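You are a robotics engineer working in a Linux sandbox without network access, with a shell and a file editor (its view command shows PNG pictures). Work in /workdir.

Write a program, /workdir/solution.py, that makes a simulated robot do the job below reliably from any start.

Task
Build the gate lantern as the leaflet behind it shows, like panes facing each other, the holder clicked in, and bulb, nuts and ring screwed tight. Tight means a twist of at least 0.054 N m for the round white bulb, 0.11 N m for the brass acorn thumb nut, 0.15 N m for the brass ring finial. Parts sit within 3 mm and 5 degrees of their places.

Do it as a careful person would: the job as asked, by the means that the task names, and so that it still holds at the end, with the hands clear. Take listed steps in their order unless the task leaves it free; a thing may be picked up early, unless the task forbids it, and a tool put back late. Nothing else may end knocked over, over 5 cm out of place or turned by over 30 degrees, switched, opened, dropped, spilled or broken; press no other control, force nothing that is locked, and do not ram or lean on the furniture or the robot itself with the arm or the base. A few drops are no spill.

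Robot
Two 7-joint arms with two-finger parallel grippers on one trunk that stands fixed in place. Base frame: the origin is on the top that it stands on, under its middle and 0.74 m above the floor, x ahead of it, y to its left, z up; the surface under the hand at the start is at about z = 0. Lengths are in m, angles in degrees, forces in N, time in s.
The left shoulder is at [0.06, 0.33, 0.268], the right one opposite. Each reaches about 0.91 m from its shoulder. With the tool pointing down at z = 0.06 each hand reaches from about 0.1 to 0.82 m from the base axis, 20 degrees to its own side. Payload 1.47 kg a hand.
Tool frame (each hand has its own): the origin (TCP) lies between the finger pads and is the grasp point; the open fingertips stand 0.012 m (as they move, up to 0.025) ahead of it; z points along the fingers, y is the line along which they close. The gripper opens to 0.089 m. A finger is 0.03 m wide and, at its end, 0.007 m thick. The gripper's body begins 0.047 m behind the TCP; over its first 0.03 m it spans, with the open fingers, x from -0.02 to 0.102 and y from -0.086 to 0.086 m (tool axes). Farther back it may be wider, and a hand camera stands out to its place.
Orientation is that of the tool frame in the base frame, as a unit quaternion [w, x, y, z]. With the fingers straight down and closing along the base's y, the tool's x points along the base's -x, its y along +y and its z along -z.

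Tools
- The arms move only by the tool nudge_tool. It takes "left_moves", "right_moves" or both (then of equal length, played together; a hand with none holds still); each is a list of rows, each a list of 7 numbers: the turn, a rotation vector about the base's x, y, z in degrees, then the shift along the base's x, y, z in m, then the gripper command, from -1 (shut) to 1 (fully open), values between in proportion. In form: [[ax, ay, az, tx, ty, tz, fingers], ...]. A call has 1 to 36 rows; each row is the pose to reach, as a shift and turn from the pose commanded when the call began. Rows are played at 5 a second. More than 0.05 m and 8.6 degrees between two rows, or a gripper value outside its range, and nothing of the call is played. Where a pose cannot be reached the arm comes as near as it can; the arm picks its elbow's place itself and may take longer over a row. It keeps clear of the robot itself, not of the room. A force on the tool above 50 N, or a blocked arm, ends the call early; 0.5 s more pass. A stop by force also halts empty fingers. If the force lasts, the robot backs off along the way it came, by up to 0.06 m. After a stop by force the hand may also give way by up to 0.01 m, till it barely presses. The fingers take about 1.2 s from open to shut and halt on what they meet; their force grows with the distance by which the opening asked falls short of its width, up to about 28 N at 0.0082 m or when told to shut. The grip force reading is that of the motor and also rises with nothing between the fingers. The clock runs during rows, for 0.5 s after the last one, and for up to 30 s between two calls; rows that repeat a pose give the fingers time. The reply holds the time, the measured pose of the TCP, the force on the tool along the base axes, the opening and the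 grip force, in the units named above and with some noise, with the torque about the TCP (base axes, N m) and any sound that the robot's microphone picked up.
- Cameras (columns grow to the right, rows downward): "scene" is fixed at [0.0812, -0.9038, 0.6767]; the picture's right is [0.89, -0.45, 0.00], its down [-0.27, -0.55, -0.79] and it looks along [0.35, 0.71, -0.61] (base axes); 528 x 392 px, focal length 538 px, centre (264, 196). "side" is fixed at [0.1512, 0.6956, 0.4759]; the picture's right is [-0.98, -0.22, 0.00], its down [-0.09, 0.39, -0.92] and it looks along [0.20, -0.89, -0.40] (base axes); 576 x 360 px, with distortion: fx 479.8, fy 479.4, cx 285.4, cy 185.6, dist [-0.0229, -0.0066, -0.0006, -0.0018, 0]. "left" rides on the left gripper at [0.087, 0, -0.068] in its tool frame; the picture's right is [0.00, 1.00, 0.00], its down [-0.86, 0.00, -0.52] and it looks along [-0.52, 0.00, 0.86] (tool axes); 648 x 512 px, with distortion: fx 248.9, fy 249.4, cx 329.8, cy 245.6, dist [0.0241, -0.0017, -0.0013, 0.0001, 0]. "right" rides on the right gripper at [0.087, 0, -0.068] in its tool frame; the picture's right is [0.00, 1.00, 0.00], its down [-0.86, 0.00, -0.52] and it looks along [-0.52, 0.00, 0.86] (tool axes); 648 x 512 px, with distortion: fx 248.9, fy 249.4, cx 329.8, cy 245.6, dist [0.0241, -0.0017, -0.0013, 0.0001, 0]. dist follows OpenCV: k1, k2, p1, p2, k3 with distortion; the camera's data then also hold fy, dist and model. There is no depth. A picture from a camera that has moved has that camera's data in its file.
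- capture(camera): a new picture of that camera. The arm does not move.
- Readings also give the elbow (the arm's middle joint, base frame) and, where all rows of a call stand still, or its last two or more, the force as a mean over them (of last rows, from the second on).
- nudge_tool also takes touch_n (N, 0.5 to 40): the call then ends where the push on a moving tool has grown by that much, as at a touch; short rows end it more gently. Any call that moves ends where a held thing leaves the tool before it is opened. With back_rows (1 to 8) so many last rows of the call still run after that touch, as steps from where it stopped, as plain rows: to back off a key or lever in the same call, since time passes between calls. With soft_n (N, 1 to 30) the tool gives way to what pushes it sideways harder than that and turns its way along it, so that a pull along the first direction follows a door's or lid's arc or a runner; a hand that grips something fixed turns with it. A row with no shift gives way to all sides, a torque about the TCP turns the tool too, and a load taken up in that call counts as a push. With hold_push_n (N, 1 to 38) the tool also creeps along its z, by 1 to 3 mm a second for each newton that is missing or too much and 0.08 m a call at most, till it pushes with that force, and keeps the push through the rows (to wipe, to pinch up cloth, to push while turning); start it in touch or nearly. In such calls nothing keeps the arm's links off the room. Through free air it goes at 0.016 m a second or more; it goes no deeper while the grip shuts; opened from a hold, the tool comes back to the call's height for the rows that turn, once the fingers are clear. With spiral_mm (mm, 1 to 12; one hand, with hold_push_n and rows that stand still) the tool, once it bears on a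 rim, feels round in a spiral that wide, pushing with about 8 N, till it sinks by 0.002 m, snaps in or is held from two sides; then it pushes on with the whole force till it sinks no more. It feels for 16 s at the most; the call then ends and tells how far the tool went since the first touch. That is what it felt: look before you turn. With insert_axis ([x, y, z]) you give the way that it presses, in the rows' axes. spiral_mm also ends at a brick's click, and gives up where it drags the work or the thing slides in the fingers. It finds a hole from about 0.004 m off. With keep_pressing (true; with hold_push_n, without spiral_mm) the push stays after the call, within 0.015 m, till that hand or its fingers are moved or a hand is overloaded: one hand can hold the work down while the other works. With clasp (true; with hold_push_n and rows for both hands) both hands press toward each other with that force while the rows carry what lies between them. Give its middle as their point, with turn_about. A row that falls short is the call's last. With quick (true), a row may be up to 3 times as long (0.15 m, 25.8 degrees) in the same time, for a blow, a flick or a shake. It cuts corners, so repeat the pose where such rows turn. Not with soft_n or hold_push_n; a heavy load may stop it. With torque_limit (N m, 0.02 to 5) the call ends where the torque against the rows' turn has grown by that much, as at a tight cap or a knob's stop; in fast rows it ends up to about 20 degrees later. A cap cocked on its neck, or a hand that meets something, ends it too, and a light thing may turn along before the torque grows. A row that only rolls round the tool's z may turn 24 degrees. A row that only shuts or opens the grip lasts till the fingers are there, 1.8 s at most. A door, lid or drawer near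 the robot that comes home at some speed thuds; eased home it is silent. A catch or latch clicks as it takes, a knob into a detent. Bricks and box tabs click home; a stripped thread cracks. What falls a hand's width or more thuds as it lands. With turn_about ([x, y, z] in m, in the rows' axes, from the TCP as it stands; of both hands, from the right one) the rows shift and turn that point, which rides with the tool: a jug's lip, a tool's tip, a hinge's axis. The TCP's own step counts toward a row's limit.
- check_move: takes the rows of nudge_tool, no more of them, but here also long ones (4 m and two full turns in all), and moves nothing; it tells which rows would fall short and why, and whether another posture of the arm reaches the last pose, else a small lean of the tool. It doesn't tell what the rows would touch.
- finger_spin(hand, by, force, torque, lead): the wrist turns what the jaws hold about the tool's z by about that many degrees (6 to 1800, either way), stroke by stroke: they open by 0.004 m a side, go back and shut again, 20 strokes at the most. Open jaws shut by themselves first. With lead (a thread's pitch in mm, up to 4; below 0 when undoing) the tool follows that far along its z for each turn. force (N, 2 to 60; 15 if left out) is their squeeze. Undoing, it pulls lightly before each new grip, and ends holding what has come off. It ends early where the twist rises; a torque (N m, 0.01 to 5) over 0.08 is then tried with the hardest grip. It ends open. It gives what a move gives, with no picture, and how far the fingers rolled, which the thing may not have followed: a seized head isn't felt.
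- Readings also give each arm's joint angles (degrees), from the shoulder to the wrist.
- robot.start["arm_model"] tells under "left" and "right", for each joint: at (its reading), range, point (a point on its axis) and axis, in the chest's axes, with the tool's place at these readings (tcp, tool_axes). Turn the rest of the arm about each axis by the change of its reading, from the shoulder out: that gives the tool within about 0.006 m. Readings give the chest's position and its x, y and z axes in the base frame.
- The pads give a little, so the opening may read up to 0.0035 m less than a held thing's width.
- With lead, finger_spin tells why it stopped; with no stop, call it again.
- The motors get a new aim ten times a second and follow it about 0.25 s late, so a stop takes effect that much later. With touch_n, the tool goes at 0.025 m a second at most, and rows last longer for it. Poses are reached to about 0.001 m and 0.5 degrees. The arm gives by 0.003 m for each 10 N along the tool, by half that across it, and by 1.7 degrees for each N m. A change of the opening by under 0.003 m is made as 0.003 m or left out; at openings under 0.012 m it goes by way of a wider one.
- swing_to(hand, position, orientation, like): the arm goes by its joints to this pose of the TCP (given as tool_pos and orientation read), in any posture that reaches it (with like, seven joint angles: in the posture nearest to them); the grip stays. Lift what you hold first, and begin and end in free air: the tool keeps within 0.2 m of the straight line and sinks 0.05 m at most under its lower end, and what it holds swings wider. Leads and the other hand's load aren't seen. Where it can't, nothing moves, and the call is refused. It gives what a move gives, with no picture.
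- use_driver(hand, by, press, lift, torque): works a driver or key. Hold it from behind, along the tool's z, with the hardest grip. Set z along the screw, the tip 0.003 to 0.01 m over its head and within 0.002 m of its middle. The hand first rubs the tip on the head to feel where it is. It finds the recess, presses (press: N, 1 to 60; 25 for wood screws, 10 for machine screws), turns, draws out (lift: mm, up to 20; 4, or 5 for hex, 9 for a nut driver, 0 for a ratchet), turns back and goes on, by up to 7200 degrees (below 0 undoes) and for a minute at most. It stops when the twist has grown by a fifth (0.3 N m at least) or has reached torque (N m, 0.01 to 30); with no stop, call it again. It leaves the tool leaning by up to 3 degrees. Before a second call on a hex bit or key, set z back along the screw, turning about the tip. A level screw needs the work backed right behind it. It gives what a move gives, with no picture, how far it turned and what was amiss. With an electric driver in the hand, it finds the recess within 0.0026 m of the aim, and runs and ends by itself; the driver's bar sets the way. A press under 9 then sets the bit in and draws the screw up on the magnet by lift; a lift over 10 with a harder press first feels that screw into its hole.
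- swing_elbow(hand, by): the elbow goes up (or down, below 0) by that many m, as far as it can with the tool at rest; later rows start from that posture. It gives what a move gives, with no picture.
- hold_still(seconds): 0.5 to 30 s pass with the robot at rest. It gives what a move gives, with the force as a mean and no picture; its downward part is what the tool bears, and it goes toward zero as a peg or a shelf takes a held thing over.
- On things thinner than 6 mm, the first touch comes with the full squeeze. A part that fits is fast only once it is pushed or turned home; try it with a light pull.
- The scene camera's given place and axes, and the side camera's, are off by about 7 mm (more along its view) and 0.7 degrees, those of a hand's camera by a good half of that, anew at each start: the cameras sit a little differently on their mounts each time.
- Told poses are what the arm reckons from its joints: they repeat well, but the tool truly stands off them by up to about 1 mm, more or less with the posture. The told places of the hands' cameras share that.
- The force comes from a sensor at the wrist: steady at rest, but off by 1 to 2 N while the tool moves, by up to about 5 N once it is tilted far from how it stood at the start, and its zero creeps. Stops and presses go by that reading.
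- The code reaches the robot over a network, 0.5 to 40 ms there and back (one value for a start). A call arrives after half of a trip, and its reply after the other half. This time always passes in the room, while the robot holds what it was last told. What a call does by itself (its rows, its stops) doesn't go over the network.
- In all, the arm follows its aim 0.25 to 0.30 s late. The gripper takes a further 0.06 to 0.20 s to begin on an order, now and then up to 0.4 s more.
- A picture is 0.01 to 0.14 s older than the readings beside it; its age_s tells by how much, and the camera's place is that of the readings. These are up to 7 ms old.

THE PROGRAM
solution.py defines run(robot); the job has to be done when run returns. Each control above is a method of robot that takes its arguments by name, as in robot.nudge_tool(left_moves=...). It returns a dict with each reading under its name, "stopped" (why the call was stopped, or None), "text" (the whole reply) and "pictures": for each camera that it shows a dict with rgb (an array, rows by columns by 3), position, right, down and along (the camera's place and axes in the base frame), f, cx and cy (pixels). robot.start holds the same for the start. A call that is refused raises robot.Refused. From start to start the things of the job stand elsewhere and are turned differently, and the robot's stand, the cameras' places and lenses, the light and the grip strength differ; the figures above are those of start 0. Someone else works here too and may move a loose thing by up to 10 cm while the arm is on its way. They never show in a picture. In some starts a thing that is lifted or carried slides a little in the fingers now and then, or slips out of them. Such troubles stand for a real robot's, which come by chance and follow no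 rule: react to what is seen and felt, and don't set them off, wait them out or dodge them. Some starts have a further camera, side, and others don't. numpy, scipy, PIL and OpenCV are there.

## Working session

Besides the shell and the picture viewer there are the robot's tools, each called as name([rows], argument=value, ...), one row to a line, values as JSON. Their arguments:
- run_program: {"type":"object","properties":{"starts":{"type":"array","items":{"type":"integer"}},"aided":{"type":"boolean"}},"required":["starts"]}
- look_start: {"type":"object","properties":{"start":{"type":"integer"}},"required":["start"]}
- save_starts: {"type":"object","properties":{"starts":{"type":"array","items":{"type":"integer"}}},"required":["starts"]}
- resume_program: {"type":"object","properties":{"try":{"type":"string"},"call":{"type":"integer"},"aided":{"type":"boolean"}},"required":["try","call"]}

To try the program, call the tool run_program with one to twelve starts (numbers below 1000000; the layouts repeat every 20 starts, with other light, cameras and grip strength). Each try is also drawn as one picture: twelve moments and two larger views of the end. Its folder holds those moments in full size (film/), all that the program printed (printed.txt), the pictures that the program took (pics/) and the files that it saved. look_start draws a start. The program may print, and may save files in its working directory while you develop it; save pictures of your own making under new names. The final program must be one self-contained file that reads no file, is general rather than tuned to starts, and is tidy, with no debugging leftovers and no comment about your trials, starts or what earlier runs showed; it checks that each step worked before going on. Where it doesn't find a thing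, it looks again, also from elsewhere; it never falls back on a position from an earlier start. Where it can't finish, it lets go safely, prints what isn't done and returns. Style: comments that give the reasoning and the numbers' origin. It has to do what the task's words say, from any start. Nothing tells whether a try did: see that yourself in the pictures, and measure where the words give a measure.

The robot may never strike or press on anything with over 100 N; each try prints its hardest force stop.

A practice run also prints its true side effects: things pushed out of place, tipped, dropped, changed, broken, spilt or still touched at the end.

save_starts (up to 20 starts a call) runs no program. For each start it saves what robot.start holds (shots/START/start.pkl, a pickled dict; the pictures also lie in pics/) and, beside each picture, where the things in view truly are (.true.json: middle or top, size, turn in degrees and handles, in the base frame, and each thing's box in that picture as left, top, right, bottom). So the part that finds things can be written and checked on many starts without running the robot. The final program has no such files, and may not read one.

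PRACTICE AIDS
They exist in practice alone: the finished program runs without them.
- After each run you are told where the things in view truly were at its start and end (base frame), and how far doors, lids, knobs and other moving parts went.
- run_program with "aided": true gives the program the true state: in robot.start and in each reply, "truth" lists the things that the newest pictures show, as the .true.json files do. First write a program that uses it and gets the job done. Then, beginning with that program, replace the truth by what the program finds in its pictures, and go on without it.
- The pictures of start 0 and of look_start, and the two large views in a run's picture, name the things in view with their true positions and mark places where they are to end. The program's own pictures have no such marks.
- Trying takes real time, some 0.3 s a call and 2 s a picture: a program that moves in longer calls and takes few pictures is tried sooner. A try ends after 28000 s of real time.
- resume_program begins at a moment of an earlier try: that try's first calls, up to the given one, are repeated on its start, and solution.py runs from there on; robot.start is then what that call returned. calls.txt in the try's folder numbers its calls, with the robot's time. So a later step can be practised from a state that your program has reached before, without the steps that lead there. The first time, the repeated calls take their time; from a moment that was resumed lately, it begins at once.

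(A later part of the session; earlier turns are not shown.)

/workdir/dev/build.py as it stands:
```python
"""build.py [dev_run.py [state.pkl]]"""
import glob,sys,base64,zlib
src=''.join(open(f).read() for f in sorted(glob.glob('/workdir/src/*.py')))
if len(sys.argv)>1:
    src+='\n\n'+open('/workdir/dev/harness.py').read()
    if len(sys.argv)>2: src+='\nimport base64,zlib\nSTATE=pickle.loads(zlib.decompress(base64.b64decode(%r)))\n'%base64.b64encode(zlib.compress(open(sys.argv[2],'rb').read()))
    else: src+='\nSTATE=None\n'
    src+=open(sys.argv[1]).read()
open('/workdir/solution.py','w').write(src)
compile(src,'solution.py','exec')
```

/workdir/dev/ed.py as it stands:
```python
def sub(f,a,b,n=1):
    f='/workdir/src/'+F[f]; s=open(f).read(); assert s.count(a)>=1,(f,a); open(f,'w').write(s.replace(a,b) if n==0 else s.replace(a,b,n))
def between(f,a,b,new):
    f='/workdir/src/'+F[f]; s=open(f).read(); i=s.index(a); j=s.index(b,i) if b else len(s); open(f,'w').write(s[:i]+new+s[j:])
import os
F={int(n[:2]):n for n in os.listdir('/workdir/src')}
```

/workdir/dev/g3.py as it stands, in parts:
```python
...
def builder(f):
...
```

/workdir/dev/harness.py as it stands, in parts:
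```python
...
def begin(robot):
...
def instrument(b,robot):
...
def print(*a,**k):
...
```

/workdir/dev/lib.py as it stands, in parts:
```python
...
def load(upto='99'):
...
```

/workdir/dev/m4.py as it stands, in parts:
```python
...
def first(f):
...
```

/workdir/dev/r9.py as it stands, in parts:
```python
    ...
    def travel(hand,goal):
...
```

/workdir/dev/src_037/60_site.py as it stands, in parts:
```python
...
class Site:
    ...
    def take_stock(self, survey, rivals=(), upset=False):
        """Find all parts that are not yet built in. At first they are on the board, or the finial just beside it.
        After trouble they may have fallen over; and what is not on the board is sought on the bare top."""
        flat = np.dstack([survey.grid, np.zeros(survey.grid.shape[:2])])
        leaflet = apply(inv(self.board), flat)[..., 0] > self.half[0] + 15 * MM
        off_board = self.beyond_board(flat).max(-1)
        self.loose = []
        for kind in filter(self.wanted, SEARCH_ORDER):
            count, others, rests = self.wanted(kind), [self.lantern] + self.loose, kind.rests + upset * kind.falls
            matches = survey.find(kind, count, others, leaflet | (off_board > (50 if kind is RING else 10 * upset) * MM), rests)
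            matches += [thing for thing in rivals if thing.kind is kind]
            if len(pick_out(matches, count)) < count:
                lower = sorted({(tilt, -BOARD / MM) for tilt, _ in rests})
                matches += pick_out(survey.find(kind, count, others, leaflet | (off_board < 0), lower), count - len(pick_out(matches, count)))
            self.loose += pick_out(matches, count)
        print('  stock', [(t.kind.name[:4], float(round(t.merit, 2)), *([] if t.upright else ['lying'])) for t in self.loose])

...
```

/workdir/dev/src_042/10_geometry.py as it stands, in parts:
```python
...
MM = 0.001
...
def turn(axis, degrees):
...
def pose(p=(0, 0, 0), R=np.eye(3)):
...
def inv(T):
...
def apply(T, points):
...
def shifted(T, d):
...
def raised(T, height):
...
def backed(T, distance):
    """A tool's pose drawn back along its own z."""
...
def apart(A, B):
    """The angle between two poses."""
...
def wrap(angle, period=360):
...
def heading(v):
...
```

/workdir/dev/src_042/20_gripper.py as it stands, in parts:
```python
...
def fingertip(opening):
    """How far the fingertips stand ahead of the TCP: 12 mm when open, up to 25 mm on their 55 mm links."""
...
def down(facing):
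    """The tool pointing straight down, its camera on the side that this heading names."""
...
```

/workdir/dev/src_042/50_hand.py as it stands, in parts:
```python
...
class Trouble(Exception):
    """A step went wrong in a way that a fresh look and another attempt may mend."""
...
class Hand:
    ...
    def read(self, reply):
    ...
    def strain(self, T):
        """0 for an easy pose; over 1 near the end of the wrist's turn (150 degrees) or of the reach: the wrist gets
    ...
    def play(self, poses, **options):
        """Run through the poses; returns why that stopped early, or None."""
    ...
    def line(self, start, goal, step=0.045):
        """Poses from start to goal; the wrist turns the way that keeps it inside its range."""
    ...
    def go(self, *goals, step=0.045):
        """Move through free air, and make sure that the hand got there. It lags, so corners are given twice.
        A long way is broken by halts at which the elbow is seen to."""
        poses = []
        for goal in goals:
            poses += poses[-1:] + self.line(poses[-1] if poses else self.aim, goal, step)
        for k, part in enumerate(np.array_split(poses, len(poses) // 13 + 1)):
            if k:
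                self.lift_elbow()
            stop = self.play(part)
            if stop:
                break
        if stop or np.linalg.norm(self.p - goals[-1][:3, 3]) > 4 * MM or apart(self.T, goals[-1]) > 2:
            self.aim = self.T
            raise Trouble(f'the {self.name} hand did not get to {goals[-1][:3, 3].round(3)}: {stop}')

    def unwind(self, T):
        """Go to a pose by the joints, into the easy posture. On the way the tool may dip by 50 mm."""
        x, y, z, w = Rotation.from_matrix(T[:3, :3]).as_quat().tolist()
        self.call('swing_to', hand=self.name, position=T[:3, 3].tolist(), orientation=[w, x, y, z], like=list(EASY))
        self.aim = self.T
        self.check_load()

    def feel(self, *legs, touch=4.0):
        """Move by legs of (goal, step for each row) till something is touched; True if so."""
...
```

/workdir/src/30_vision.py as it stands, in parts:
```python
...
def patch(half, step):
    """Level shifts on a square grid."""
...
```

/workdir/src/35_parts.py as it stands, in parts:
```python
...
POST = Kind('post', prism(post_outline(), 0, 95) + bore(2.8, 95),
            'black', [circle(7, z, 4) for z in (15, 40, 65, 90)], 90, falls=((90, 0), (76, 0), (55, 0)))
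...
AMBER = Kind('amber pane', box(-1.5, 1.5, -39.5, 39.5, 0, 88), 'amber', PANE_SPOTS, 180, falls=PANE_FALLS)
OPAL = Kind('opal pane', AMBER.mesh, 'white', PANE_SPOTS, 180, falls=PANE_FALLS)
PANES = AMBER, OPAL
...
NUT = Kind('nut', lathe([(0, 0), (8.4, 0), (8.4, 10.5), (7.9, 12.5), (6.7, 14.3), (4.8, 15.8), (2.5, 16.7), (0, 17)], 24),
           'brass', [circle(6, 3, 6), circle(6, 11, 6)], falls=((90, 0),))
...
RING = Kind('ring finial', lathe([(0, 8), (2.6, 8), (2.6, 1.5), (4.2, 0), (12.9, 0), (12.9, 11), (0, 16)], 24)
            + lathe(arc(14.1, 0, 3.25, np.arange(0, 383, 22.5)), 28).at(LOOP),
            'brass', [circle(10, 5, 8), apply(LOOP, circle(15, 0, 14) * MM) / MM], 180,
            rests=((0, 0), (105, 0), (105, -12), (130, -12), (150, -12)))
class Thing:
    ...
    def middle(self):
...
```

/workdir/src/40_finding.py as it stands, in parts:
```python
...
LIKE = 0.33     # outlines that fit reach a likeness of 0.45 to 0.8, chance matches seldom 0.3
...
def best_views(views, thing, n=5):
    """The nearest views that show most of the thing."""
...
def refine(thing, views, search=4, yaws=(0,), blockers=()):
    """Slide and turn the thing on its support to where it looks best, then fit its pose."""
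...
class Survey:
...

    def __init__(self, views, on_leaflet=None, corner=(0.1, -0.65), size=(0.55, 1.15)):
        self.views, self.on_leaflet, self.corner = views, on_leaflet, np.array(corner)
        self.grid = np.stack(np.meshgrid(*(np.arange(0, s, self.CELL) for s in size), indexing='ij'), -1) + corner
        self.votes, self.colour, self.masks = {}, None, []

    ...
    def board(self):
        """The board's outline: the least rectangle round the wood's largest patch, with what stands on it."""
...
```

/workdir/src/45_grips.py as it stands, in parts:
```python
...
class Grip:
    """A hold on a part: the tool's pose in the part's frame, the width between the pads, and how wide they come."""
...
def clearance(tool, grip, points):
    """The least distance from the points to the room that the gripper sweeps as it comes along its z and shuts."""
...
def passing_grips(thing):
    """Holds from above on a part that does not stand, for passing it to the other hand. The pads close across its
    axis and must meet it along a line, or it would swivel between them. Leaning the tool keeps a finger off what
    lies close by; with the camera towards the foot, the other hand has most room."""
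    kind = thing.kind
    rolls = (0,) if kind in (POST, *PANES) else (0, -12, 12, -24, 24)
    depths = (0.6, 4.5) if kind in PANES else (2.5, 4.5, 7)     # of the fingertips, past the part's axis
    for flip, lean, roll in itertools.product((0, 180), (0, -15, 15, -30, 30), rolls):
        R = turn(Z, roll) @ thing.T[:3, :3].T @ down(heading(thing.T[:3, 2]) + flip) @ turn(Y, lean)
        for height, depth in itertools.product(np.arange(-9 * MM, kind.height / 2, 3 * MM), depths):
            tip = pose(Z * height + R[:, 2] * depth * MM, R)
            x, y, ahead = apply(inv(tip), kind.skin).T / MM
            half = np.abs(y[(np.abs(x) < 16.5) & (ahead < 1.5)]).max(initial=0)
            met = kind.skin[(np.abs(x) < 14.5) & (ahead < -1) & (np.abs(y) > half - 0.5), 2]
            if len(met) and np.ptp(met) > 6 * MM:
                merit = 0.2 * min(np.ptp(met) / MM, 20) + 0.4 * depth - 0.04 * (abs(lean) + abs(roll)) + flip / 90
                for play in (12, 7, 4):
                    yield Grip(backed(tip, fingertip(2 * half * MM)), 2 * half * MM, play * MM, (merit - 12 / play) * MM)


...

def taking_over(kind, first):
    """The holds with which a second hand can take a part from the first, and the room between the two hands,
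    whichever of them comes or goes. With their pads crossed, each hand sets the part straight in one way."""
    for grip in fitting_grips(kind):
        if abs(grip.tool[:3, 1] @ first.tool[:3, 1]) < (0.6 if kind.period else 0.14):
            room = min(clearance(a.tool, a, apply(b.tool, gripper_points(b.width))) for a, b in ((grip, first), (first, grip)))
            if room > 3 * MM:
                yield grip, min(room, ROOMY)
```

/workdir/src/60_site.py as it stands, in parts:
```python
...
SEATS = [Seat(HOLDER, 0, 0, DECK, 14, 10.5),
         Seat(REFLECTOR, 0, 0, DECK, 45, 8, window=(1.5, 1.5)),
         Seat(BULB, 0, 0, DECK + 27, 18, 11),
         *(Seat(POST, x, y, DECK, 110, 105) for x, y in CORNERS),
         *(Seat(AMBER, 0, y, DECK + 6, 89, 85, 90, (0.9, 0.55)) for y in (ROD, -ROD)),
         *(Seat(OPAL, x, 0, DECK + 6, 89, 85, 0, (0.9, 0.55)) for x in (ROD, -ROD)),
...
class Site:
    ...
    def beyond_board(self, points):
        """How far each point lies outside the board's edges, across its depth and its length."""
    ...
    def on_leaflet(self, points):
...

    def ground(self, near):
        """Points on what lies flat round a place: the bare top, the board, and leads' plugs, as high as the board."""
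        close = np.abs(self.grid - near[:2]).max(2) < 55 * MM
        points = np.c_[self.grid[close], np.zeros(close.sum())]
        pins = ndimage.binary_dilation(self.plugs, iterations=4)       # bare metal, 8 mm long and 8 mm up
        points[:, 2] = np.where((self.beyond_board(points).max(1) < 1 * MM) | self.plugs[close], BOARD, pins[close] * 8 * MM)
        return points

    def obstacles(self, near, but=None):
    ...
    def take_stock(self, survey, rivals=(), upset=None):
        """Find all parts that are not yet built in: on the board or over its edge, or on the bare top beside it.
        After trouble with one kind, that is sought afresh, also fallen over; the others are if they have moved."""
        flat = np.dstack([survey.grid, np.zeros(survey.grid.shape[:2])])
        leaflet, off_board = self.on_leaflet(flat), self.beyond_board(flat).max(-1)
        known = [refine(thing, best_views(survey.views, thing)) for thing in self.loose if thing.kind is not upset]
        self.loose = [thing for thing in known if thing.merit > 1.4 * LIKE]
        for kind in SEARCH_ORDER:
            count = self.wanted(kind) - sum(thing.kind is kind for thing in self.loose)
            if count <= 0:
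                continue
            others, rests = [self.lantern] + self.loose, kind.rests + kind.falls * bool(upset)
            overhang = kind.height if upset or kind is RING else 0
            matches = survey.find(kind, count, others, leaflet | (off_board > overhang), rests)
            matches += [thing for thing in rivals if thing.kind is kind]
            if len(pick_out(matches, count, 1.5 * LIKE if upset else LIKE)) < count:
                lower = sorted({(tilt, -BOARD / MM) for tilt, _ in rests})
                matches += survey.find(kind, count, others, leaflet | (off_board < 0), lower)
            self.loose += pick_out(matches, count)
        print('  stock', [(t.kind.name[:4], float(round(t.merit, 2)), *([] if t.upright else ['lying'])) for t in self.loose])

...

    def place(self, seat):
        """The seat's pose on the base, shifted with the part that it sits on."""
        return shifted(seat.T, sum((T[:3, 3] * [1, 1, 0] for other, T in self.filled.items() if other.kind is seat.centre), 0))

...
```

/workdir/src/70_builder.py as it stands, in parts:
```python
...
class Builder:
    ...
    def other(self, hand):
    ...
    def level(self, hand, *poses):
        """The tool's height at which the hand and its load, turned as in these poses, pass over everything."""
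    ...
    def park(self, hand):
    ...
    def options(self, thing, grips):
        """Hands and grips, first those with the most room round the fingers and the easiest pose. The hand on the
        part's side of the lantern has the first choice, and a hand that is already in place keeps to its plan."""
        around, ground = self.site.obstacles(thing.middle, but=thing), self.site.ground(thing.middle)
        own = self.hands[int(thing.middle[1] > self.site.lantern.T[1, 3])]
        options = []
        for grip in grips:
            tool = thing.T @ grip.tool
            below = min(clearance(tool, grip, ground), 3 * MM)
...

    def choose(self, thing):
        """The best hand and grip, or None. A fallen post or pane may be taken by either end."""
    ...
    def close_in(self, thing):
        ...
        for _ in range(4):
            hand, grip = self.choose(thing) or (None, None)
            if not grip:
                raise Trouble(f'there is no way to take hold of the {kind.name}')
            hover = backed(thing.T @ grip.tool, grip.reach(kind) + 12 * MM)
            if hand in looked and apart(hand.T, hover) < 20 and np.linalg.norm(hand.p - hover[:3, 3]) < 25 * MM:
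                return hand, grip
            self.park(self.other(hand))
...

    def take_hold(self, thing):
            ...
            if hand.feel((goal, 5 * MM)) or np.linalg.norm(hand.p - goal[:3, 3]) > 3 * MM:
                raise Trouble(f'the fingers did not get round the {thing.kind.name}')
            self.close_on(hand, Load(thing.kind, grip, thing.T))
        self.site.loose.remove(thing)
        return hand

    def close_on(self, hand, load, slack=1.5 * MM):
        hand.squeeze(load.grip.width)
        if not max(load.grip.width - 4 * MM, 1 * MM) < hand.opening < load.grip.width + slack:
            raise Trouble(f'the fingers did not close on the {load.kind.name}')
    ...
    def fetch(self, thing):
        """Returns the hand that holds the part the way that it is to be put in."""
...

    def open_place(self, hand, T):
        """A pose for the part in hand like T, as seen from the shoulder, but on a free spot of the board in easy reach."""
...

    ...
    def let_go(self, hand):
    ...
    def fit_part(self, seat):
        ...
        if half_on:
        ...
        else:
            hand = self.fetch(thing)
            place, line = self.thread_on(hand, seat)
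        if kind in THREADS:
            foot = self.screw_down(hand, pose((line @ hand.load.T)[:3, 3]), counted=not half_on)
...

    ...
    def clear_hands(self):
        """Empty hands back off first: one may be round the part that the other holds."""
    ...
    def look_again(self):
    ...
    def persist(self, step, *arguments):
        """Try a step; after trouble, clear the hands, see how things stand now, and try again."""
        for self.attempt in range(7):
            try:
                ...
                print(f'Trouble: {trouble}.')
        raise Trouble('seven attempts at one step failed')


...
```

```bash
cd /workdir/dev && cat > e61.py <<'EOF'
from ed import *
# go: make up for a wrong idea of the commanded pose
between(50,'''        if stop or np.linalg.norm(self.p - goals[-1][:3, 3]) > 4 * MM''','''    def unwind''','''        if not stop and not self.at(goals[-1]):     # the hand may have been pressed off its aim when that was last read
            self.aim = self.T
            stop = self.play(self.line(self.aim, goals[-1]))
        if stop or not self.at(goals[-1]):
            self.aim = self.T
            raise Trouble(f'the {self.name} hand did not get to {goals[-1][:3, 3].round(3)}: {stop}')

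    def at(self, T):
        return np.linalg.norm(self.p - T[:3, 3]) < 3 * MM and apart(self.T, T) < 2

''')
# aligned pads on fallen panes and posts
sub(45,'''    rolls = (0,) if kind in (POST, *PANES) else (0, -12, 12, -24, 24)
    depths = (0.6, 4.5) if kind in PANES else (2.5, 4.5, 7)     # of the fingertips, past the part's axis
''','''    level = thing.T[:3, :3].T @ down(heading(thing.T[:3, 2]))
    rolls = (-wrap(heading(level[:, 1]), 90),) if kind in (POST, *PANES) else (0, -12, 12, -24, 24)
    depths = (0,) if kind in PANES else (2.5, 4.5, 7)       # of the fingertips, past the part's axis
''')
sub(45,'''        R = turn(Z, roll) @ thing.T[:3, :3].T @ down(heading(thing.T[:3, 2]) + flip) @ turn(Y, lean)
        for height''','''        R = turn(Z, roll) @ level @ turn(Z, flip) @ turn(Y, lean)
        for height''')
sub(60,'''    def ground(self, near):''','''    def ground(self, near, size):''')
sub(60,'.max(2) < 55 * MM','.max(2) < size')
sub(70,'self.site.ground(thing.middle)','self.site.ground(thing.middle, max(0.055, thing.kind.height))')
sub(70,'''                raise Trouble(f'the fingers did not get round the {thing.kind.name}')
''','''                raise Trouble(f'the fingers did not get round the {thing.kind.name}')
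            if thing.kind in PANES and not thing.upright:
                # Lying flat, its edges are only 3 mm high. So the fingertips feel for the ground, and rise again
                # by a little less than they will stretch as they shut.
                hand.feel((backed(goal, -8 * MM), 1 * MM), touch=3)
                hand.play([backed(hand.aim, fingertip(grip.width) - fingertip(grip.opening) - 0.7 * MM)])
                grip.tool = inv(thing.T) @ hand.aim
''')
sub(60,'''    def place(self, seat):''','''    def ways_out(self, thing):
        """Level shifts that sweep the thing over nothing new and leave it on the ground it is on, the roomiest first."""
        skin, ground = thing.skin[::3, :2], self.ground(thing.middle, 0.17)
        under = ground[np.linalg.norm(ground[:, :2] - thing.middle[:2], axis=1).argmin(), 2]
        points = np.concatenate([self.obstacles(thing.middle, but=thing), ground[ground[:, 2] != under]])[:, :2]
        every, new = cKDTree(points), cKDTree(points[cKDTree(skin).query(points)[0] > 6 * MM])
        ways = []
        for way in (turn(Z, yaw) @ X for yaw in range(0, 360, 15)):
            for length in np.arange(10, 101, 10) * MM:
                if new.query(skin + length * way[:2])[0].min() < 4 * MM:
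                    break
                ways.append((min(every.query(skin + length * way[:2])[0].min(), 0.05) + 0.02 * length, length * way))
        return [way for _, way in sorted(ways, key=lambda way: -way[0])]

    def place(self, seat):''')
sub(45,'''def taking_over(kind, first):''','''def dragging_grips(thing):
    """The shut fingertips set on top of a part, best over its bulk."""
    skin, bulk = thing.skin, apply(thing.T, thing.kind.bulk)
    for shift, facing in itertools.product(patch(30, 10), range(0, 360, 30)):
        T = pose(bulk + shift, down(facing))
        x, y, z = apply(inv(T), skin).T
        if np.hypot(x, y).min() < 2.5 * MM:
            top = z[(np.abs(x) < 15 * MM) & (np.abs(y) < 7 * MM)].min()
            grip = Grip(inv(thing.T) @ backed(T, fingertip(0) - top), 0, merit=-0.1 * np.linalg.norm(shift))
            grip.opening = 0
            yield grip


def taking_over(kind, first):''')
sub(70,'''    def open_place(self, hand, T):''','''    def drag(self, thing):
        """Pull a fallen part into the open. The pads' rubber holds better on it than it does on the ground."""
        around, options = self.site.obstacles(thing.middle, but=thing), self.options(thing, dragging_grips(thing))
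        for way, (hand, grip) in itertools.product(self.site.ways_out(thing)[:12], options[:40]):
            path = hand.line(thing.T @ grip.tool, shifted(thing.T @ grip.tool, way), 5 * MM)
            if hand.strain(path[-1]) < 1 and all(clearance(T, grip, around) > 2 * MM for T in path[::2]):
                break
        else:
            raise Trouble(f'there is no way to take hold of the {thing.kind.name}')
        print('  drag', hand.name, (way / MM).round(), (grip.tool[:3, 3] / MM).round(), grip.note)
        self.park(self.other(hand))
        hand.command, self.misses = 0, []
        self.travel(hand, raised(thing.T @ grip.tool, 15 * MM))
        if hand.feel((raised(thing.T @ grip.tool, -8 * MM), 1.5 * MM), touch=3):
            hand.play(hand.line(hand.aim, shifted(hand.aim, way), 2 * MM), hold_push_n=5)
        raise Trouble(f'the {thing.kind.name} could not be grasped, and had to be dragged')

    def open_place(self, hand, T):''')
sub(70,'''        else:
            hand = self.fetch(thing)
''','''        else:
            hand = self.fetch(thing)
''')
sub(70,'''            hand, grip = self.choose(thing) or (None, None)
            if not grip:
                raise''','''            hand, grip = self.choose(thing) or (None, None)
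            misses = sum(np.linalg.norm((T[:3, 3] - thing.middle)[:2]) < kind.height for T in self.misses)
            if (not grip or misses > 1) and (kind is NUT or not thing.upright):
                self.drag(thing)
            if not grip:
                raise''')
EOF
PYTHONPATH=.:$PYTHONPATH python e61.py; cat > q5.py <<'EOF'
from g3 import *
class H:
    pass
for f,kind in (('043_start80/state_8_310',AMBER),('043_start93/state_10_520',OPAL),('043_start85/state_8_465',AMBER),('043_start84/state_18_1054',RING),('043_start93/state_9_441',OPAL)):
    b=builder(f'/workdir/runs/{f}.pkl'); t=[t for t in b.site.loose if t.kind is kind and not t.upright][0]
    print(f,(t.middle*1000).round(),t.T[:3,:3].round(2).tolist()); t0=time.time(); b.choose(t); print('choose',time.time()-t0)
    t0=time.time(); w=b.site.ways_out(t); print([(x[:2]*1000).round().tolist() for x in w[:5]],len(w),time.time()-t0)
    b.park=lambda h:1/0
    try: b.drag(t)
    except (ZeroDivisionError,Trouble) as e: print(e,time.time()-t0)
EOF
PYTHONPATH=.:$PYTHONPATH python q5.py
```

```text
043_start80/state_8_310 [325. -45.  15.] [[0.01, -0.02, 1.0], [-0.01, 1.0, 0.02], [-1.0, -0.01, 0.01]]
choose 1.1545498371124268
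[[-15.0, 26.0], [-43.0, 25.0], [-28.0, 28.0], [-8.0, 29.0], [0.0, 30.0]] 60 0.30155467987060547
  drag left [-15.  26.   0.] [26. 10. 44.] (6.0, 3.0, 0.02)
division by zero 2.454387664794922
043_start93/state_10_520 [450. 174.  35.] [[-0.1, -0.25, -0.96], [-0.46, -0.84, 0.27], [-0.88, 0.48, -0.03]]
choose 0.6354079246520996
[[-0.0, -100.0], [-26.0, -97.0], [-0.0, -90.0], [-50.0, -87.0], [-0.0, -80.0]] 61 0.2427506446838379
  drag left [  -0. -100.    0.] [30. 16. 45.] (6.0, 3.0, 0.04)
division by zero 1.1302576065063477
043_start85/state_8_465 [ 438. -116.   15.] [[-0.0, 0.91, 0.41], [0.0, 0.41, -0.91], [-1.0, 0.0, -0.0]]
  grip right 3.7 3.0 0.08  80 10 [-15.7   0.    9. ] [ 0.  0. -1.] [ 0. -0. -1.]
choose 0.49066829681396484
[[-10.0, 17.0], [-10.0, 0.0], [-10.0, -3.0], [-10.0, 3.0], [-9.0, 5.0]] 9 0.0943746566772461
  drag right [-10.  17.   0.] [-26.   0.  44.] (6.0, 3.0, 0.08)
division by zero 1.6873071193695068
043_start84/state_18_1054 [ 426. -429.   11.] [[0.47, -0.4, -0.79], [0.59, -0.52, 0.62], [-0.65, -0.76, -0.01]]
  grip right 6.0 1.8 0.01 makeshift -24 6 [-15.3 -17.6   3. ] [-0.38  0.32 -0.87] [ 0.31  0.4  -0.86]
choose 1.3910350799560547
[] 0 0.0247650146484375
there is no way to take hold of the ring finial 0.16034293174743652
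043_start93/state_9_441 [373. 186.  33.] [[0.43, 0.13, 0.89], [-0.06, 0.99, -0.12], [-0.9, -0.0, 0.44]]
  grip right 6.0 3.0 0.31  112 10 [-14.1  -0.   30.9] [-0. -0. -1.] [-0.44  0.   -0.9 ]
choose 0.8328108787536621
[[-0.0, -100.0], [26.0, -97.0], [-0.0, -90.0], [23.0, -87.0], [50.0, -87.0]] 46 0.26764512062072754
  drag left [  -0. -100.    0.] [-30.  -0.  59.] (6.0, 3.0, np.float64(0.0))
division by zero 1.2701106071472168
```

```bash
cd /workdir/dev && sed -n '1529,1546p' ../runs/043_start84/log.txt | cut -c1-220; cat > e62.py <<'EOF'
from ed import *
between(60,'''    def ways_out(self, thing):''','''    def place(self, seat):''','''    def ways_out(self, thing):
        """Level shifts that take a thing towards most room, and neither against others nor off the ground it is on.
        What it touches now cannot tell the ways apart; all else counts 6 mm lower, to leave out what it lies on."""
        skin, ground = thing.skin, self.ground(thing.middle, 0.17)
        under = ground[np.linalg.norm(ground[:, :2] - thing.middle[:2], axis=1).argmin(), 2]
        edges = ground[ground[:, 2] != under] * [1, 1, 0] + Z * skin[:, 2].min()
        points = np.concatenate([self.obstacles(thing.middle, but=thing) - 6 * MM * Z, edges])
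        plan, walls = cKDTree(points[:, :2]), cKDTree(points[cKDTree(skin).query(points)[0] > 4 * MM])
        ways = []
        for yaw in range(0, 360, 15):
            for way in np.outer(np.arange(10, 101, 10) * MM, turn(Z, yaw) @ X):
                if walls.query(skin + way, distance_upper_bound=3 * MM)[0].min() < np.inf:
                    break
                ways.append((min(plan.query((skin + way)[::5, :2])[0].min(), 0.05) + 0.02 * np.linalg.norm(way), way))
        return [way for _, way in sorted(ways, key=lambda way: -way[0])]

''')
EOF
PYTHONPATH=.:$PYTHONPATH python e62.py;PYTHONPATH=.:$PYTHONPATH python q5.py
```

```text
  grip right 6.0 1.8 0.01 makeshift -24 6 [-15.3 -17.6   3. ] [-0.38  0.32 -0.87] [ 0.31  0.4  -0.86]
   [1055] t=1845.1 nudge r 10  p=[395.4, -169.5, 248.4] F=[-0.3, 0.2, -0.6] Mz=-0.02 w=51.9/0.1 j=[17, -17, 4, 130, 8, 70, -106] ez=0.56 
   [1056] t=1847.6 nudge r 10  p=[454.0, -315.5, 248.6] F=[-0.3, 0.4, -0.8] Mz=-0.01 w=51.9/0.1 j=[2, -4, -5, 117, 10, 81, -62] ez=0.56 
   [1057] t=1850.2 nudge r 10  p=[511.2, -461.7, 248.3] F=[0.1, -0.2, -1.0] Mz=-0.02 w=51.9/0.0 j=[-8, 22, -16, 85, 13, 100, -12] ez=0.52 
   [1058] t=1852.8 nudge r 10  p=[452.3, -449.7, 61.3] F=[0.4, -0.3, -0.3] Mz=-0.02 w=51.9/0.0 j=[-5, 26, -19, 112, 17, 73, 7] ez=0.51 
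   [1059] capture right
  seen [-2.2  3.1 -0.1] [5.1 0.3 2.7] 0.6
  grip right 6.0 1.0 0.06 makeshift -75 12 [ -9.4 -11.1  18.8] [ 0.  0. -1.] [-0.67  0.46 -0.58]
   [1060] t=1857.1 nudge r 12  p=[474.9, -470.0, 247.1] F=[0.3, 0.2, -0.5] Mz=-0.01 w=60.1/0.1 j=[1, 4, -23, 108, 6, 82, 44] ez=0.56 
   [1061] t=1859.8 nudge r 11  p=[425.6, -430.3, 59.9] F=[-0.3, 0.3, -0.5] Mz=-0.02 w=60.1/0.0 j=[2, 1, -18, 148, 1, 31, 74] ez=0.56 
   [1062] capture right
  seen [ 2.3 -0.3 -0.5] [ 6.4 -0.7 -0.6] 0.61
  grip right 6.0 1.3 0.06 makeshift -75 12 [ -8.6 -12.6  19.6] [ 0.  0. -1.] [-0.73  0.37 -0.58]
   [1063] t=1862.4 nudge r 3  p=[428.9, -429.6, 60.5] F=[0.0, 0.1, -0.5] Mz=-0.02 w=56.9/0.0 j=[2, 2, -17, 147, 1, 31, 74] ez=0.56 
   [1064] t=1864.5 nudge r 7 {'touch_n': 4.0} p=[428.7, -429.2, 34.0] F=[-0.4, 0.5, 0.9] Mz=-0.02 w=57.3/0.2 j=[2, 7, -17, 147, 4, 26, 72] ez=0.55 stopped in row 7: TOUCH
Trouble: the fingers did not get round the ring finial.
   [1065] t=1865.6 nudge r 1  p=[428.6, -429.2, 33.9] F=[-0.1, 0.6, -0.5] Mz=-0.02 w=65.1/0.0 j=[2, 7, -17, 147, 4, 26, 72] ez=0.55 
   [1066] t=1866.9 nudge r 4  p=[428.1, -429.9, 63.8] F=[-0.3, 0.0, -0.5] Mz=-0.02 w=65.1/0.1 j=[2, 1, -18, 147, 1, 32, 74] ez=0.56 
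043_start80/state_8_310 [325. -45.  15.] [[0.01, -0.02, 1.0], [-0.01, 1.0, 0.02], [-1.0, -0.01, 0.01]]
choose 1.319047451019287
[[-15.0, 26.0], [-43.0, 25.0], [-28.0, 28.0], [-8.0, 29.0], [0.0, 30.0]] 62 0.18430161476135254
  drag left [-15.  26.   0.] [26. 10. 44.] (6.0, 3.0, 0.02)
division by zero 2.555227041244507
043_start93/state_10_520 [450. 174.  35.] [[-0.1, -0.25, -0.96], [-0.46, -0.84, 0.27], [-0.88, 0.48, -0.03]]
choose 0.6885015964508057
[[10.0, -3.0], [19.0, -5.0]] 2 0.060858964920043945
  drag left [10. -3.  0.] [27. 15. 45.] (6.0, 3.0, np.float64(0.0))
division by zero 0.8089413642883301
043_start85/state_8_465 [ 438. -116.   15.] [[-0.0, 0.91, 0.41], [0.0, 0.41, -0.91], [-1.0, 0.0, -0.0]]
  grip right 3.7 3.0 0.08  80 10 [-15.7   0.    9. ] [ 0.  0. -1.] [ 0. -0. -1.]
choose 0.5551192760467529
[[-14.0, 14.0], [-10.0, 17.0], [-10.0, 0.0], [-10.0, -3.0], [-10.0, 3.0]] 9 0.08866620063781738
  drag right [-14.  14.   0.] [-26.   0.  44.] (6.0, 3.0, 0.08)
division by zero 1.9142751693725586
043_start84/state_18_1054 [ 426. -429.   11.] [[0.47, -0.4, -0.79], [0.59, -0.52, 0.62], [-0.65, -0.76, -0.01]]
  grip right 6.0 1.8 0.01 makeshift -24 6 [-15.3 -17.6   3. ] [-0.38  0.32 -0.87] [ 0.31  0.4  -0.86]
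choose 1.5614585876464844
[[97.0, -26.0], [87.0, -23.0], [77.0, -21.0], [68.0, -18.0], [58.0, -16.0]] 51 0.044017791748046875
  drag right [ 97. -26.   0.] [-24. -28.  16.] (6.0, 3.0, np.float64(0.0))
division by zero 0.21962499618530273
043_start93/state_9_441 [373. 186.  33.] [[0.43, 0.13, 0.89], [-0.06, 0.99, -0.12], [-0.9, -0.0, 0.44]]
  grip right 6.0 3.0 0.31  112 10 [-14.1  -0.   30.9] [-0. -0. -1.] [-0.44  0.   -0.9 ]
choose 1.0205745697021484
[[8.0, 29.0], [5.0, 19.0], [-0.0, -10.0], [3.0, 10.0]] 4 0.06448960304260254
  drag left [ 8. 29.  0.] [-30.  -0.  59.] (6.0, 3.0, np.float64(0.0))
division by zero 0.9793014526367188
```

```bash
cd /workdir/dev && cat > e63.py <<'EOF'
from ed import *
between(60,'''    def ways_out(self, thing):''','''    def place(self, seat):''','''    def ways_out(self, thing):
        """Level shifts that take a thing towards most room, and neither against others nor off the board.
        What it touches now cannot tell the ways apart; all else counts 6 mm lower, to leave out what it lies on."""
        skin, ground = thing.skin, self.ground(thing.middle, 0.17)
        on_board = self.beyond_board(thing.middle).max() < 0
        points = np.concatenate([self.obstacles(thing.middle, but=thing), ground[(ground[:, 2] > 0) & ~on_board]]) - 6 * MM * Z
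        plan, walls = cKDTree(points[:, :2]), cKDTree(points[cKDTree(skin).query(points)[0] > 4 * MM])
        ways = []
        for yaw in range(0, 360, 15):
            for way in np.outer(np.arange(10, 101, 10) * MM, turn(Z, yaw) @ X):
                if (walls.query(skin + way, distance_upper_bound=3 * MM)[0].min() < np.inf
                        or on_board and self.beyond_board(thing.middle + way).max() > -15 * MM):
                    break
                ways.append((min(plan.query((skin + way)[::5, :2])[0].min(), 0.04) + 0.02 * np.linalg.norm(way), way))
        return [way for _, way in sorted(ways, key=lambda way: -way[0])]

''')
EOF
PYTHONPATH=.:$PYTHONPATH python e63.py;PYTHONPATH=.:$PYTHONPATH python q5.py | grep -v "^choose\|^div"; cd ..; cat > dev/r10.py <<'EOF'
def run(robot):
    """the next seat only"""
    robot,b=begin(robot); instrument(b,robot)
    try:
        for seat in [s for s in SEATS if s not in b.site.filled][:1]: b.persist(b.fit_part,seat)
        print('The step is done.')
    except Trouble as t: print('GIVE UP',t)
EOF
python dev/build.py dev/r10.py runs/043_start80/state_8_310.pkl
```

```text
043_start80/state_8_310 [325. -45.  15.] [[0.01, -0.02, 1.0], [-0.01, 1.0, 0.02], [-1.0, -0.01, 0.01]]
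[[-97.0, 26.0], [-43.0, 25.0], [-87.0, 23.0], [-15.0, 26.0], [-77.0, 21.0]] 70 0.11275959014892578
  drag left [-97.  26.   0.] [26. 10. 44.] (6.0, 3.0, 0.02)
043_start93/state_10_520 [450. 174.  35.] [[-0.1, -0.25, -0.96], [-0.46, -0.84, 0.27], [-0.88, 0.48, -0.03]]
[[48.0, -13.0], [39.0, -10.0], [29.0, -8.0], [10.0, -3.0], [19.0, -5.0]] 5 0.04756522178649902
  drag left [ 48. -13.   0.] [27. 15. 45.] (6.0, 3.0, np.float64(0.0))
043_start85/state_8_465 [ 438. -116.   15.] [[-0.0, 0.91, 0.41], [0.0, 0.41, -0.91], [-1.0, 0.0, -0.0]]
  grip right 3.7 3.0 0.08  80 10 [-15.7   0.    9. ] [ 0.  0. -1.] [ 0. -0. -1.]
[[-7.0, -7.0], [-7.0, 7.0], [-8.0, 29.0], [-23.0, 87.0], [-8.0, -29.0]] 63 0.1583421230316162
  drag right [-7. -7.  0.] [-26.   0.  44.] (6.0, 3.0, 0.08)
043_start84/state_18_1054 [ 426. -429.   11.] [[0.47, -0.4, -0.79], [0.59, -0.52, 0.62], [-0.65, -0.76, -0.01]]
  grip right 6.0 1.8 0.01 makeshift -24 6 [-15.3 -17.6   3. ] [-0.38  0.32 -0.87] [ 0.31  0.4  -0.86]
[[-7.0, -7.0], [-5.0, -9.0], [-9.0, -5.0], [-10.0, -3.0]] 4 0.03290605545043945
  drag right [-7. -7.  0.] [-24. -28.  16.] (6.0, 3.0, np.float64(0.0))
043_start93/state_9_441 [373. 186.  33.] [[0.43, 0.13, 0.89], [-0.06, 0.99, -0.12], [-0.9, -0.0, 0.44]]
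  grip right 6.0 3.0 0.31  112 10 [-14.1  -0.   30.9] [-0. -0. -1.] [-0.44  0.   -0.9 ]
[[8.0, 29.0], [5.0, 19.0], [-0.0, -10.0], [3.0, 10.0]] 4 0.054860591888427734
  drag left [ 8. 29.  0.] [-30.  -0.  59.] (6.0, 3.0, np.float64(0.0))
```

resume_program(try="043_start80", call=310, aided=true)

```text
start 80: the program ran to its end; ended at 791 s after 133 calls; force stops 0; side effects: none; picture: runs/044_start80/film.png
truly, at the start (base frame, m): silver cone reflector middle [0.335, -0.02, 0.032], turned -90.0 degrees; grooved corner post middle [0.255, 0.055, 0.06], turned -90.0 degrees; amber pane middle [0.255, 0.145, 0.056], turned -90.0 degrees; grooved corner post middle [0.325, 0.055, 0.06], turned -90.0 degrees; opal pane middle [0.325, 0.145, 0.056], turned -90.0 degrees; grooved corner post middle [0.395, 0.055, 0.06], turned -90.0 degrees; amber pane middle [0.395, 0.145, 0.056], turned -90.0 degrees; grooved corner post middle [0.465, 0.055, 0.06], turned -90.0 degrees; opal pane middle [0.465, 0.145, 0.056], turned -90.0 degrees; square top frame middle [0.345, -0.32, 0.031], turned -90.0 degrees; copper lantern roof middle [0.474, -0.364, 0.047], turned -96.0 degrees; black rain disc middle [0.34, -0.445, 0.027], turned -90.0 degrees; ivory lamp holder middle [0.255, -0.03, 0.035], turned -90.0 degrees; round white bulb middle [0.415, -0.025, 0.049], turned -90.0 degrees; brass acorn thumb nut middle [0.245, -0.28, 0.021], turned -90.0 degrees; brass acorn thumb nut middle [0.245, -0.335, 0.021], turned -90.0 degrees
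truly, at the end (base frame, m): silver cone reflector middle [0.35, -0.155, 0.05], turned -30.0 degrees; grooved corner post middle [0.396, -0.109, 0.078], turned -89.0 degrees; amber pane middle [0.35, -0.11, 0.08], turned 0.0 degrees; grooved corner post middle [0.304, -0.109, 0.078], turned -179.0 degrees; opal pane middle [0.325, 0.145, 0.056], turned -90.0 degrees; grooved corner post middle [0.396, -0.201, 0.078], turned -90.0 degrees; amber pane middle [0.351, -0.201, 0.08], turned -180.0 degrees; grooved corner post middle [0.304, -0.201, 0.078], turned -90.0 degrees; opal pane middle [0.465, 0.145, 0.056], turned -90.0 degrees; square top frame middle [0.345, -0.32, 0.031], turned -90.0 degrees; copper lantern roof middle [0.474, -0.364, 0.047], turned -96.0 degrees; black rain disc middle [0.34, -0.445, 0.027], turned -90.0 degrees; ivory lamp holder middle [0.35, -0.155, 0.053], turned -91.0 degrees; round white bulb middle [0.35, -0.154, 0.095], turned 80.0 degrees; brass acorn thumb nut middle [0.245, -0.28, 0.021], turned -90.0 degrees; brass acorn thumb nut middle [0.245, -0.335, 0.021], turned -90.0 degrees
Trouble: the amber pane could not be grasped, and had to be dragged.
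Trouble-DROP amber pane tool [ 0.269 -0.027  0.045] foot z 0.032
Trouble: the amber pane slipped out of the fingers.
The step is done.
```

```bash
cd /workdir; python - <<'EOF'
import re
L=open('runs/044_start80/log.txt').read().split('\n')
keep=set()
for i,l in enumerate(L):
    if re.search('  drag|  seen',l): keep|=set(range(i,i+11))
for i in sorted(keep):
    if i<len(L): print(re.sub(r' j=\[.*?\] ez=\S+','',L[i])[:220])
EOF
```

```text
  drag left [-97.  26.   0.] [26. 10. 44.] (6.0, 3.0, 0.02)
   [311] t=542.5 nudge r 2  p=[349.7, -154.7, 239.6] F=[0.4, -0.4, -0.1] Mz=0.01 w=88.7/0.1 
   [312] t=545.1 swing r  {'position': [0.3, -0.47, 0.34], 'orientation': [0.0, 1.0, 0.0, 0.0], 'like': [-25, -40, 0, 139, 0, 81, -28]} p=[299.7, -470.0, 340.4] F=[0.4, -0.7, -0.3] Mz=0.01 w=88.7/0.0 
   [313] t=547.3 nudge l 8  p=[316.7, 132.8, 238.8] F=[0.2, -0.1, -0.2] Mz=0.02 w=0.0/21.4 
   [314] t=549.5 nudge l 8  p=[326.1, -34.4, 56.5] F=[0.1, 0.2, -0.4] Mz=0.01 w=0.0/21.8 
   [315] t=552.7 nudge l 16 {'touch_n': 3} p=[325.9, -34.9, 39.6] F=[0.1, -0.3, 0.2] Mz=0.01 w=0.0/21.3 stopped in row 14: TOUCH
   [316] t=560.4 nudge l 36 {'hold_push_n': 5} p=[257.8, -17.2, 39.6] F=[1.8, -1.0, 4.3] Mz=0.02 w=0.0/20.8 
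   [317] t=563.8 nudge l 14 {'hold_push_n': 5} p=[230.8, -9.8, 39.2] F=[1.8, -0.6, 5.1] Mz=0.02 w=0.0/21.3 
Trouble: the amber pane could not be grasped, and had to be dragged.
   [318] t=565.4 nudge l 1  p=[231.0, -9.5, 40.2] F=[0.5, 0.3, 2.9] Mz=0.01 w=13.5/0.2 
   [319] t=566.5 nudge l 3  p=[229.3, -8.6, 67.7] F=[-0.1, -0.3, 0.1] Mz=0.02 w=14.0/0.1 
  seen [-0.5 -0.9  0.9] [ 0.1 -0.4 -0.2] 0.83
  grip left 6.0 1.4 0.03  61 10 [-15.7   0.    5.9] [ 0. -0. -1.] [ 0. -0. -1.]
   [364] t=651.4 nudge l 11  p=[269.6, -25.6, 39.7] F=[0.1, 0.5, 0.1] Mz=0.01 w=88.7/0.0 
   [365] capture left
  seen [ 0.4 -0.2 -0.2] [-0.1  0.1 -0. ] 0.86
  grip left 6.0 1.2 0.03  61 10 [-15.7  -0.    6. ] [ 0. -0. -1.] [ 0.  0. -1.]
   [366] t=653.0 nudge l 3  p=[269.8, -26.6, 37.5] F=[0.4, 0.2, -0.2] Mz=0.01 w=88.7/0.0 
   [367] t=654.0 nudge l 2 {'touch_n': 4.0} p=[269.9, -26.3, 30.4] F=[-0.2, 0.2, 0.0] Mz=0.0 w=88.7/0.0 
   [368] t=656.1 nudge l 8 {'touch_n': 3} p=[269.8, -26.6, 24.3] F=[0.3, 0.2, 0.4] Mz=0.0 w=88.7/0.1 stopped in row 8: TOUCH
   [369] t=656.9 nudge l 1  p=[269.7, -26.2, 27.7] F=[0.3, 0.1, 0.0] Mz=0.0 w=88.7/0.0 
   [370] t=658.2 nudge l 1  p=[269.7, -26.5, 28.4] F=[0.2, -0.2, 2.0] Mz=0.01 w=79.3/23.0 
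   [371] t=659.1 nudge l 4  p=[269.9, -26.3, 46.1] F=[0.2, 0.4, 0.0] Mz=0.0 w=70.0/0.0 stopped in row 3: the held thing left the tool; the commanded pose is now the measured one
Trouble-DROP amber pane tool [ 0.269 -0.027  0.045] foot z 0.032
Trouble: the amber pane slipped out of the fingers.
   [372] t=660.3 nudge l 1  p=[269.9, -26.3, 46.1] F=[0.2, 0.3, 0.2] Mz=0.0 w=78.0/0.1 
  seen [-1.3  0.1  0.6] [-0.2  0.5 -0.2] 0.74
  grip left 6.0 3.0 0.28  -109 10 [-15.7  -0.    5.9] [ 0.   -0.01 -1.  ] [ 0. -0. -1.]
   [415] t=740.7 nudge l 3  p=[192.8, -27.7, 38.5] F=[0.3, -0.1, -0.2] Mz=0.01 w=88.7/0.0 
   [416] t=741.7 nudge l 2 {'touch_n': 4.0} p=[192.8, -27.3, 30.1] F=[0.0, -0.3, -0.1] Mz=0.02 w=88.7/0.1 
   [417] t=743.8 nudge l 8 {'touch_n': 3} p=[192.8, -27.4, 22.8] F=[0.2, -0.1, -0.6] Mz=0.0 w=88.7/0.1 
   [418] t=744.6 nudge l 1  p=[193.0, -27.4, 25.5] F=[0.2, 0.1, -0.3] Mz=0.01 w=88.7/0.0 
   [419] t=745.8 nudge l 1  p=[193.0, -27.5, 25.7] F=[0.3, -0.2, 0.4] Mz=0.0 w=79.3/23.2 
   [420] t=747.1 nudge l 4  p=[192.4, -26.6, 55.5] F=[0.2, -0.3, -0.2] Mz=0.0 w=79.3/22.9 
   [421] t=750.1 nudge l 12  p=[222.3, -21.5, 210.7] F=[0.2, 0.0, -0.5] Mz=0.0 w=79.3/22.2 
   [422] t=752.8 nudge l 11  p=[268.6, -13.0, 227.8] F=[0.8, 0.0, -0.3] Mz=-0.03 w=79.3/23.0 
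   [423] t=755.6 nudge l 11  p=[314.4, -3.8, 244.4] F=[0.3, 0.2, -0.4] Mz=-0.01 w=79.3/22.9 
```

```bash
cd /workdir/dev && cat > e64.py <<'EOF'
from ed import *
sub(45,'''                merit = 0.2 * min(np.ptp(met) / MM, 20) + 0.4 * depth - 0.04 * (abs(lean) + abs(roll)) + flip / 90
''','''                merit = 0.2 * min(np.ptp(met) / MM, 20) + 0.4 * depth - 0.04 * (abs(lean) + abs(roll)) + flip / 90
                merit += 0.1 * height / MM * (kind in PANES)        # far from its middle, its weight prises it out
''')
sub(40,'corner=(0.1, -0.65), size=(0.55, 1.15)','corner=(0.12, -0.65), size=(0.53, 1.15)')
sub(60,'''        known = [refine(thing, best_views(survey.views, thing)) for thing in self.loose if thing.kind is not upset]
        self.loose = [thing for thing in known if thing.merit > 1.4 * LIKE]
''','''        known = [refine(thing, best_views(survey.views, thing)) for thing in self.loose]
        known = [thing for thing in known if thing.merit > 1.4 * LIKE]
        self.loose = [thing for thing in known if thing.kind is not upset]
        rivals = [*rivals, *(thing for thing in known if thing.kind is upset)]
''')
sub(70,'range(7)','range(9)'); sub(70,'seven attempts','nine attempts')
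EOF
PYTHONPATH=.:$PYTHONPATH python e64.py; cd ..; cat > dev/r11.py <<'EOF'
def run(robot):
    """repeated lifts of a flat pane"""
    robot,b=begin(robot); instrument(b,robot)
    t=[t for t in b.site.loose if t.kind is AMBER][0]
    w0=b.site.ways_out
    b.site.ways_out=lambda t:[w for w in w0(t) if np.linalg.norm(w)<0.06]
    try: b.drag(t)
    except Trouble as e: print('Trouble',e)
    b.clear_hands(); b.look_again()
    t=[t for t in b.site.loose if t.kind is AMBER][0]
    for k in range(6):
        try:
            if k%2: t.T=t.reversed
            hand=b.take_hold(t); b.site.loose.append(t)
            print('The grip',(hand.load.grip.tool[:3,3]/MM).round(1),hand.opening)
            hand.go(raised(hand.aim,0.03),step=0.008); hand.go(raised(hand.aim,0.02),raised(hand.aim,-0.02))
            hand.feel((raised(hand.aim,-0.015),1.5*MM),touch=3); b.let_go(hand)
        except Trouble as e: print('Trouble',e); b.clear_hands()
EOF
python dev/build.py dev/r11.py runs/043_start80/state_8_310.pkl
```

```text
(no output)
```

resume_program(try="043_start80", call=310, aided=true)

```text
start 80: the program crashed; ended at 539 s after 0 calls; force stops 0; side effects: none; picture: runs/045_start80/film.png
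truly, at the start (base frame, m): silver cone reflector middle [0.335, -0.02, 0.032], turned -90.0 degrees; grooved corner post middle [0.255, 0.055, 0.06], turned -90.0 degrees; amber pane middle [0.255, 0.145, 0.056], turned -90.0 degrees; grooved corner post middle [0.325, 0.055, 0.06], turned -90.0 degrees; opal pane middle [0.325, 0.145, 0.056], turned -90.0 degrees; grooved corner post middle [0.395, 0.055, 0.06], turned -90.0 degrees; amber pane middle [0.395, 0.145, 0.056], turned -90.0 degrees; grooved corner post middle [0.465, 0.055, 0.06], turned -90.0 degrees; opal pane middle [0.465, 0.145, 0.056], turned -90.0 degrees; square top frame middle [0.345, -0.32, 0.031], turned -90.0 degrees; copper lantern roof middle [0.474, -0.364, 0.047], turned -96.0 degrees; black rain disc middle [0.34, -0.445, 0.027], turned -90.0 degrees; ivory lamp holder middle [0.255, -0.03, 0.035], turned -90.0 degrees; round white bulb middle [0.415, -0.025, 0.049], turned -90.0 degrees; brass acorn thumb nut middle [0.245, -0.28, 0.021], turned -90.0 degrees; brass acorn thumb nut middle [0.245, -0.335, 0.021], turned -90.0 degrees
truly, at the end (base frame, m): silver cone reflector middle [0.35, -0.155, 0.05], turned -30.0 degrees; grooved corner post middle [0.396, -0.109, 0.078], turned -89.0 degrees; amber pane middle [0.35, -0.11, 0.08], turned 0.0 degrees; grooved corner post middle [0.304, -0.109, 0.078], turned -179.0 degrees; opal pane middle [0.325, 0.145, 0.056], turned -90.0 degrees; grooved corner post middle [0.396, -0.201, 0.078], turned -90.0 degrees; amber pane middle [0.325, -0.045, 0.014], turned -89.0 degrees; grooved corner post middle [0.304, -0.201, 0.078], turned -90.0 degrees; opal pane middle [0.465, 0.145, 0.056], turned -90.0 degrees; square top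 frame middle [0.345, -0.32, 0.031], turned -90.0 degrees; copper lantern roof middle [0.474, -0.364, 0.047], turned -96.0 degrees; black rain disc middle [0.34, -0.445, 0.027], turned -90.0 degrees; ivory lamp holder middle [0.35, -0.155, 0.053], turned -91.0 degrees; round white bulb middle [0.35, -0.154, 0.095], turned 80.0 degrees; brass acorn thumb nut middle [0.245, -0.28, 0.021], turned -90.0 degrees; brass acorn thumb nut middle [0.245, -0.335, 0.021], turned -90.0 degrees
Traceback (most recent call last):
  File "solution.py", line 1923, in run
    try: b.drag(t)
         ~~~~~~^^^
  File "solution.py", line 1490, in drag
    around, options = self.site.obstacles(thing.middle, but=thing), self.options(thing, dragging_grips(thing))
                                                                    ~~~~~~~~~~~~^^^^^^^^^^^^^^^^^^^^^^^^^^^^^^
  File "solution.py", line 1357, in options
    around, ground = self.site.obstacles(thing.middle, but=thing), self.site.ground(thing.middle, max(0.055, thing.kind.height))
                                                                   ~~~~~~~~~~~~~~~~^^^^^^^^^^^^^^^^^^^^^^^^^^^^^^^^^^^^^^^^^^^^^
  File "solution.py", line 1100, in ground
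    points[:, 2] = np.where((self.beyond_board(points).max(1) < 1 * MM) | self.plugs[close], BOARD, pins[close] * 8 * MM)
                                                                          ~~~~~~~~~~^^^^^^^
IndexError: boolean index did not match indexed array along axis 0; size of axis is 275 but size of corresponding boolean axis is 265
```

```bash
cd /workdir/dev && cat > e65.py <<'EOF'
from ed import *
sub(40,'corner=(0.12, -0.65), size=(0.53, 1.15)','corner=(0.1, -0.65), size=(0.55, 1.15)')
sub(60,'''        leaflet, off_board = self.on_leaflet(flat), self.beyond_board(flat).max(-1)
''','''        off_board = self.beyond_board(flat).max(-1)
        decoys = self.on_leaflet(flat) | (off_board > 0) & (flat[..., 0] < 0.15)       # the robot's feet are white too
''')
sub(60,'leaflet | (off_board > overhang)','decoys | (off_board > overhang)')
sub(60,'leaflet | (off_board < 0)','decoys | (off_board < 0)')
EOF
PYTHONPATH=.:$PYTHONPATH python e65.py; cd ..; python dev/build.py dev/r11.py runs/043_start80/state_8_310.pkl
```

```text
(no output)
```

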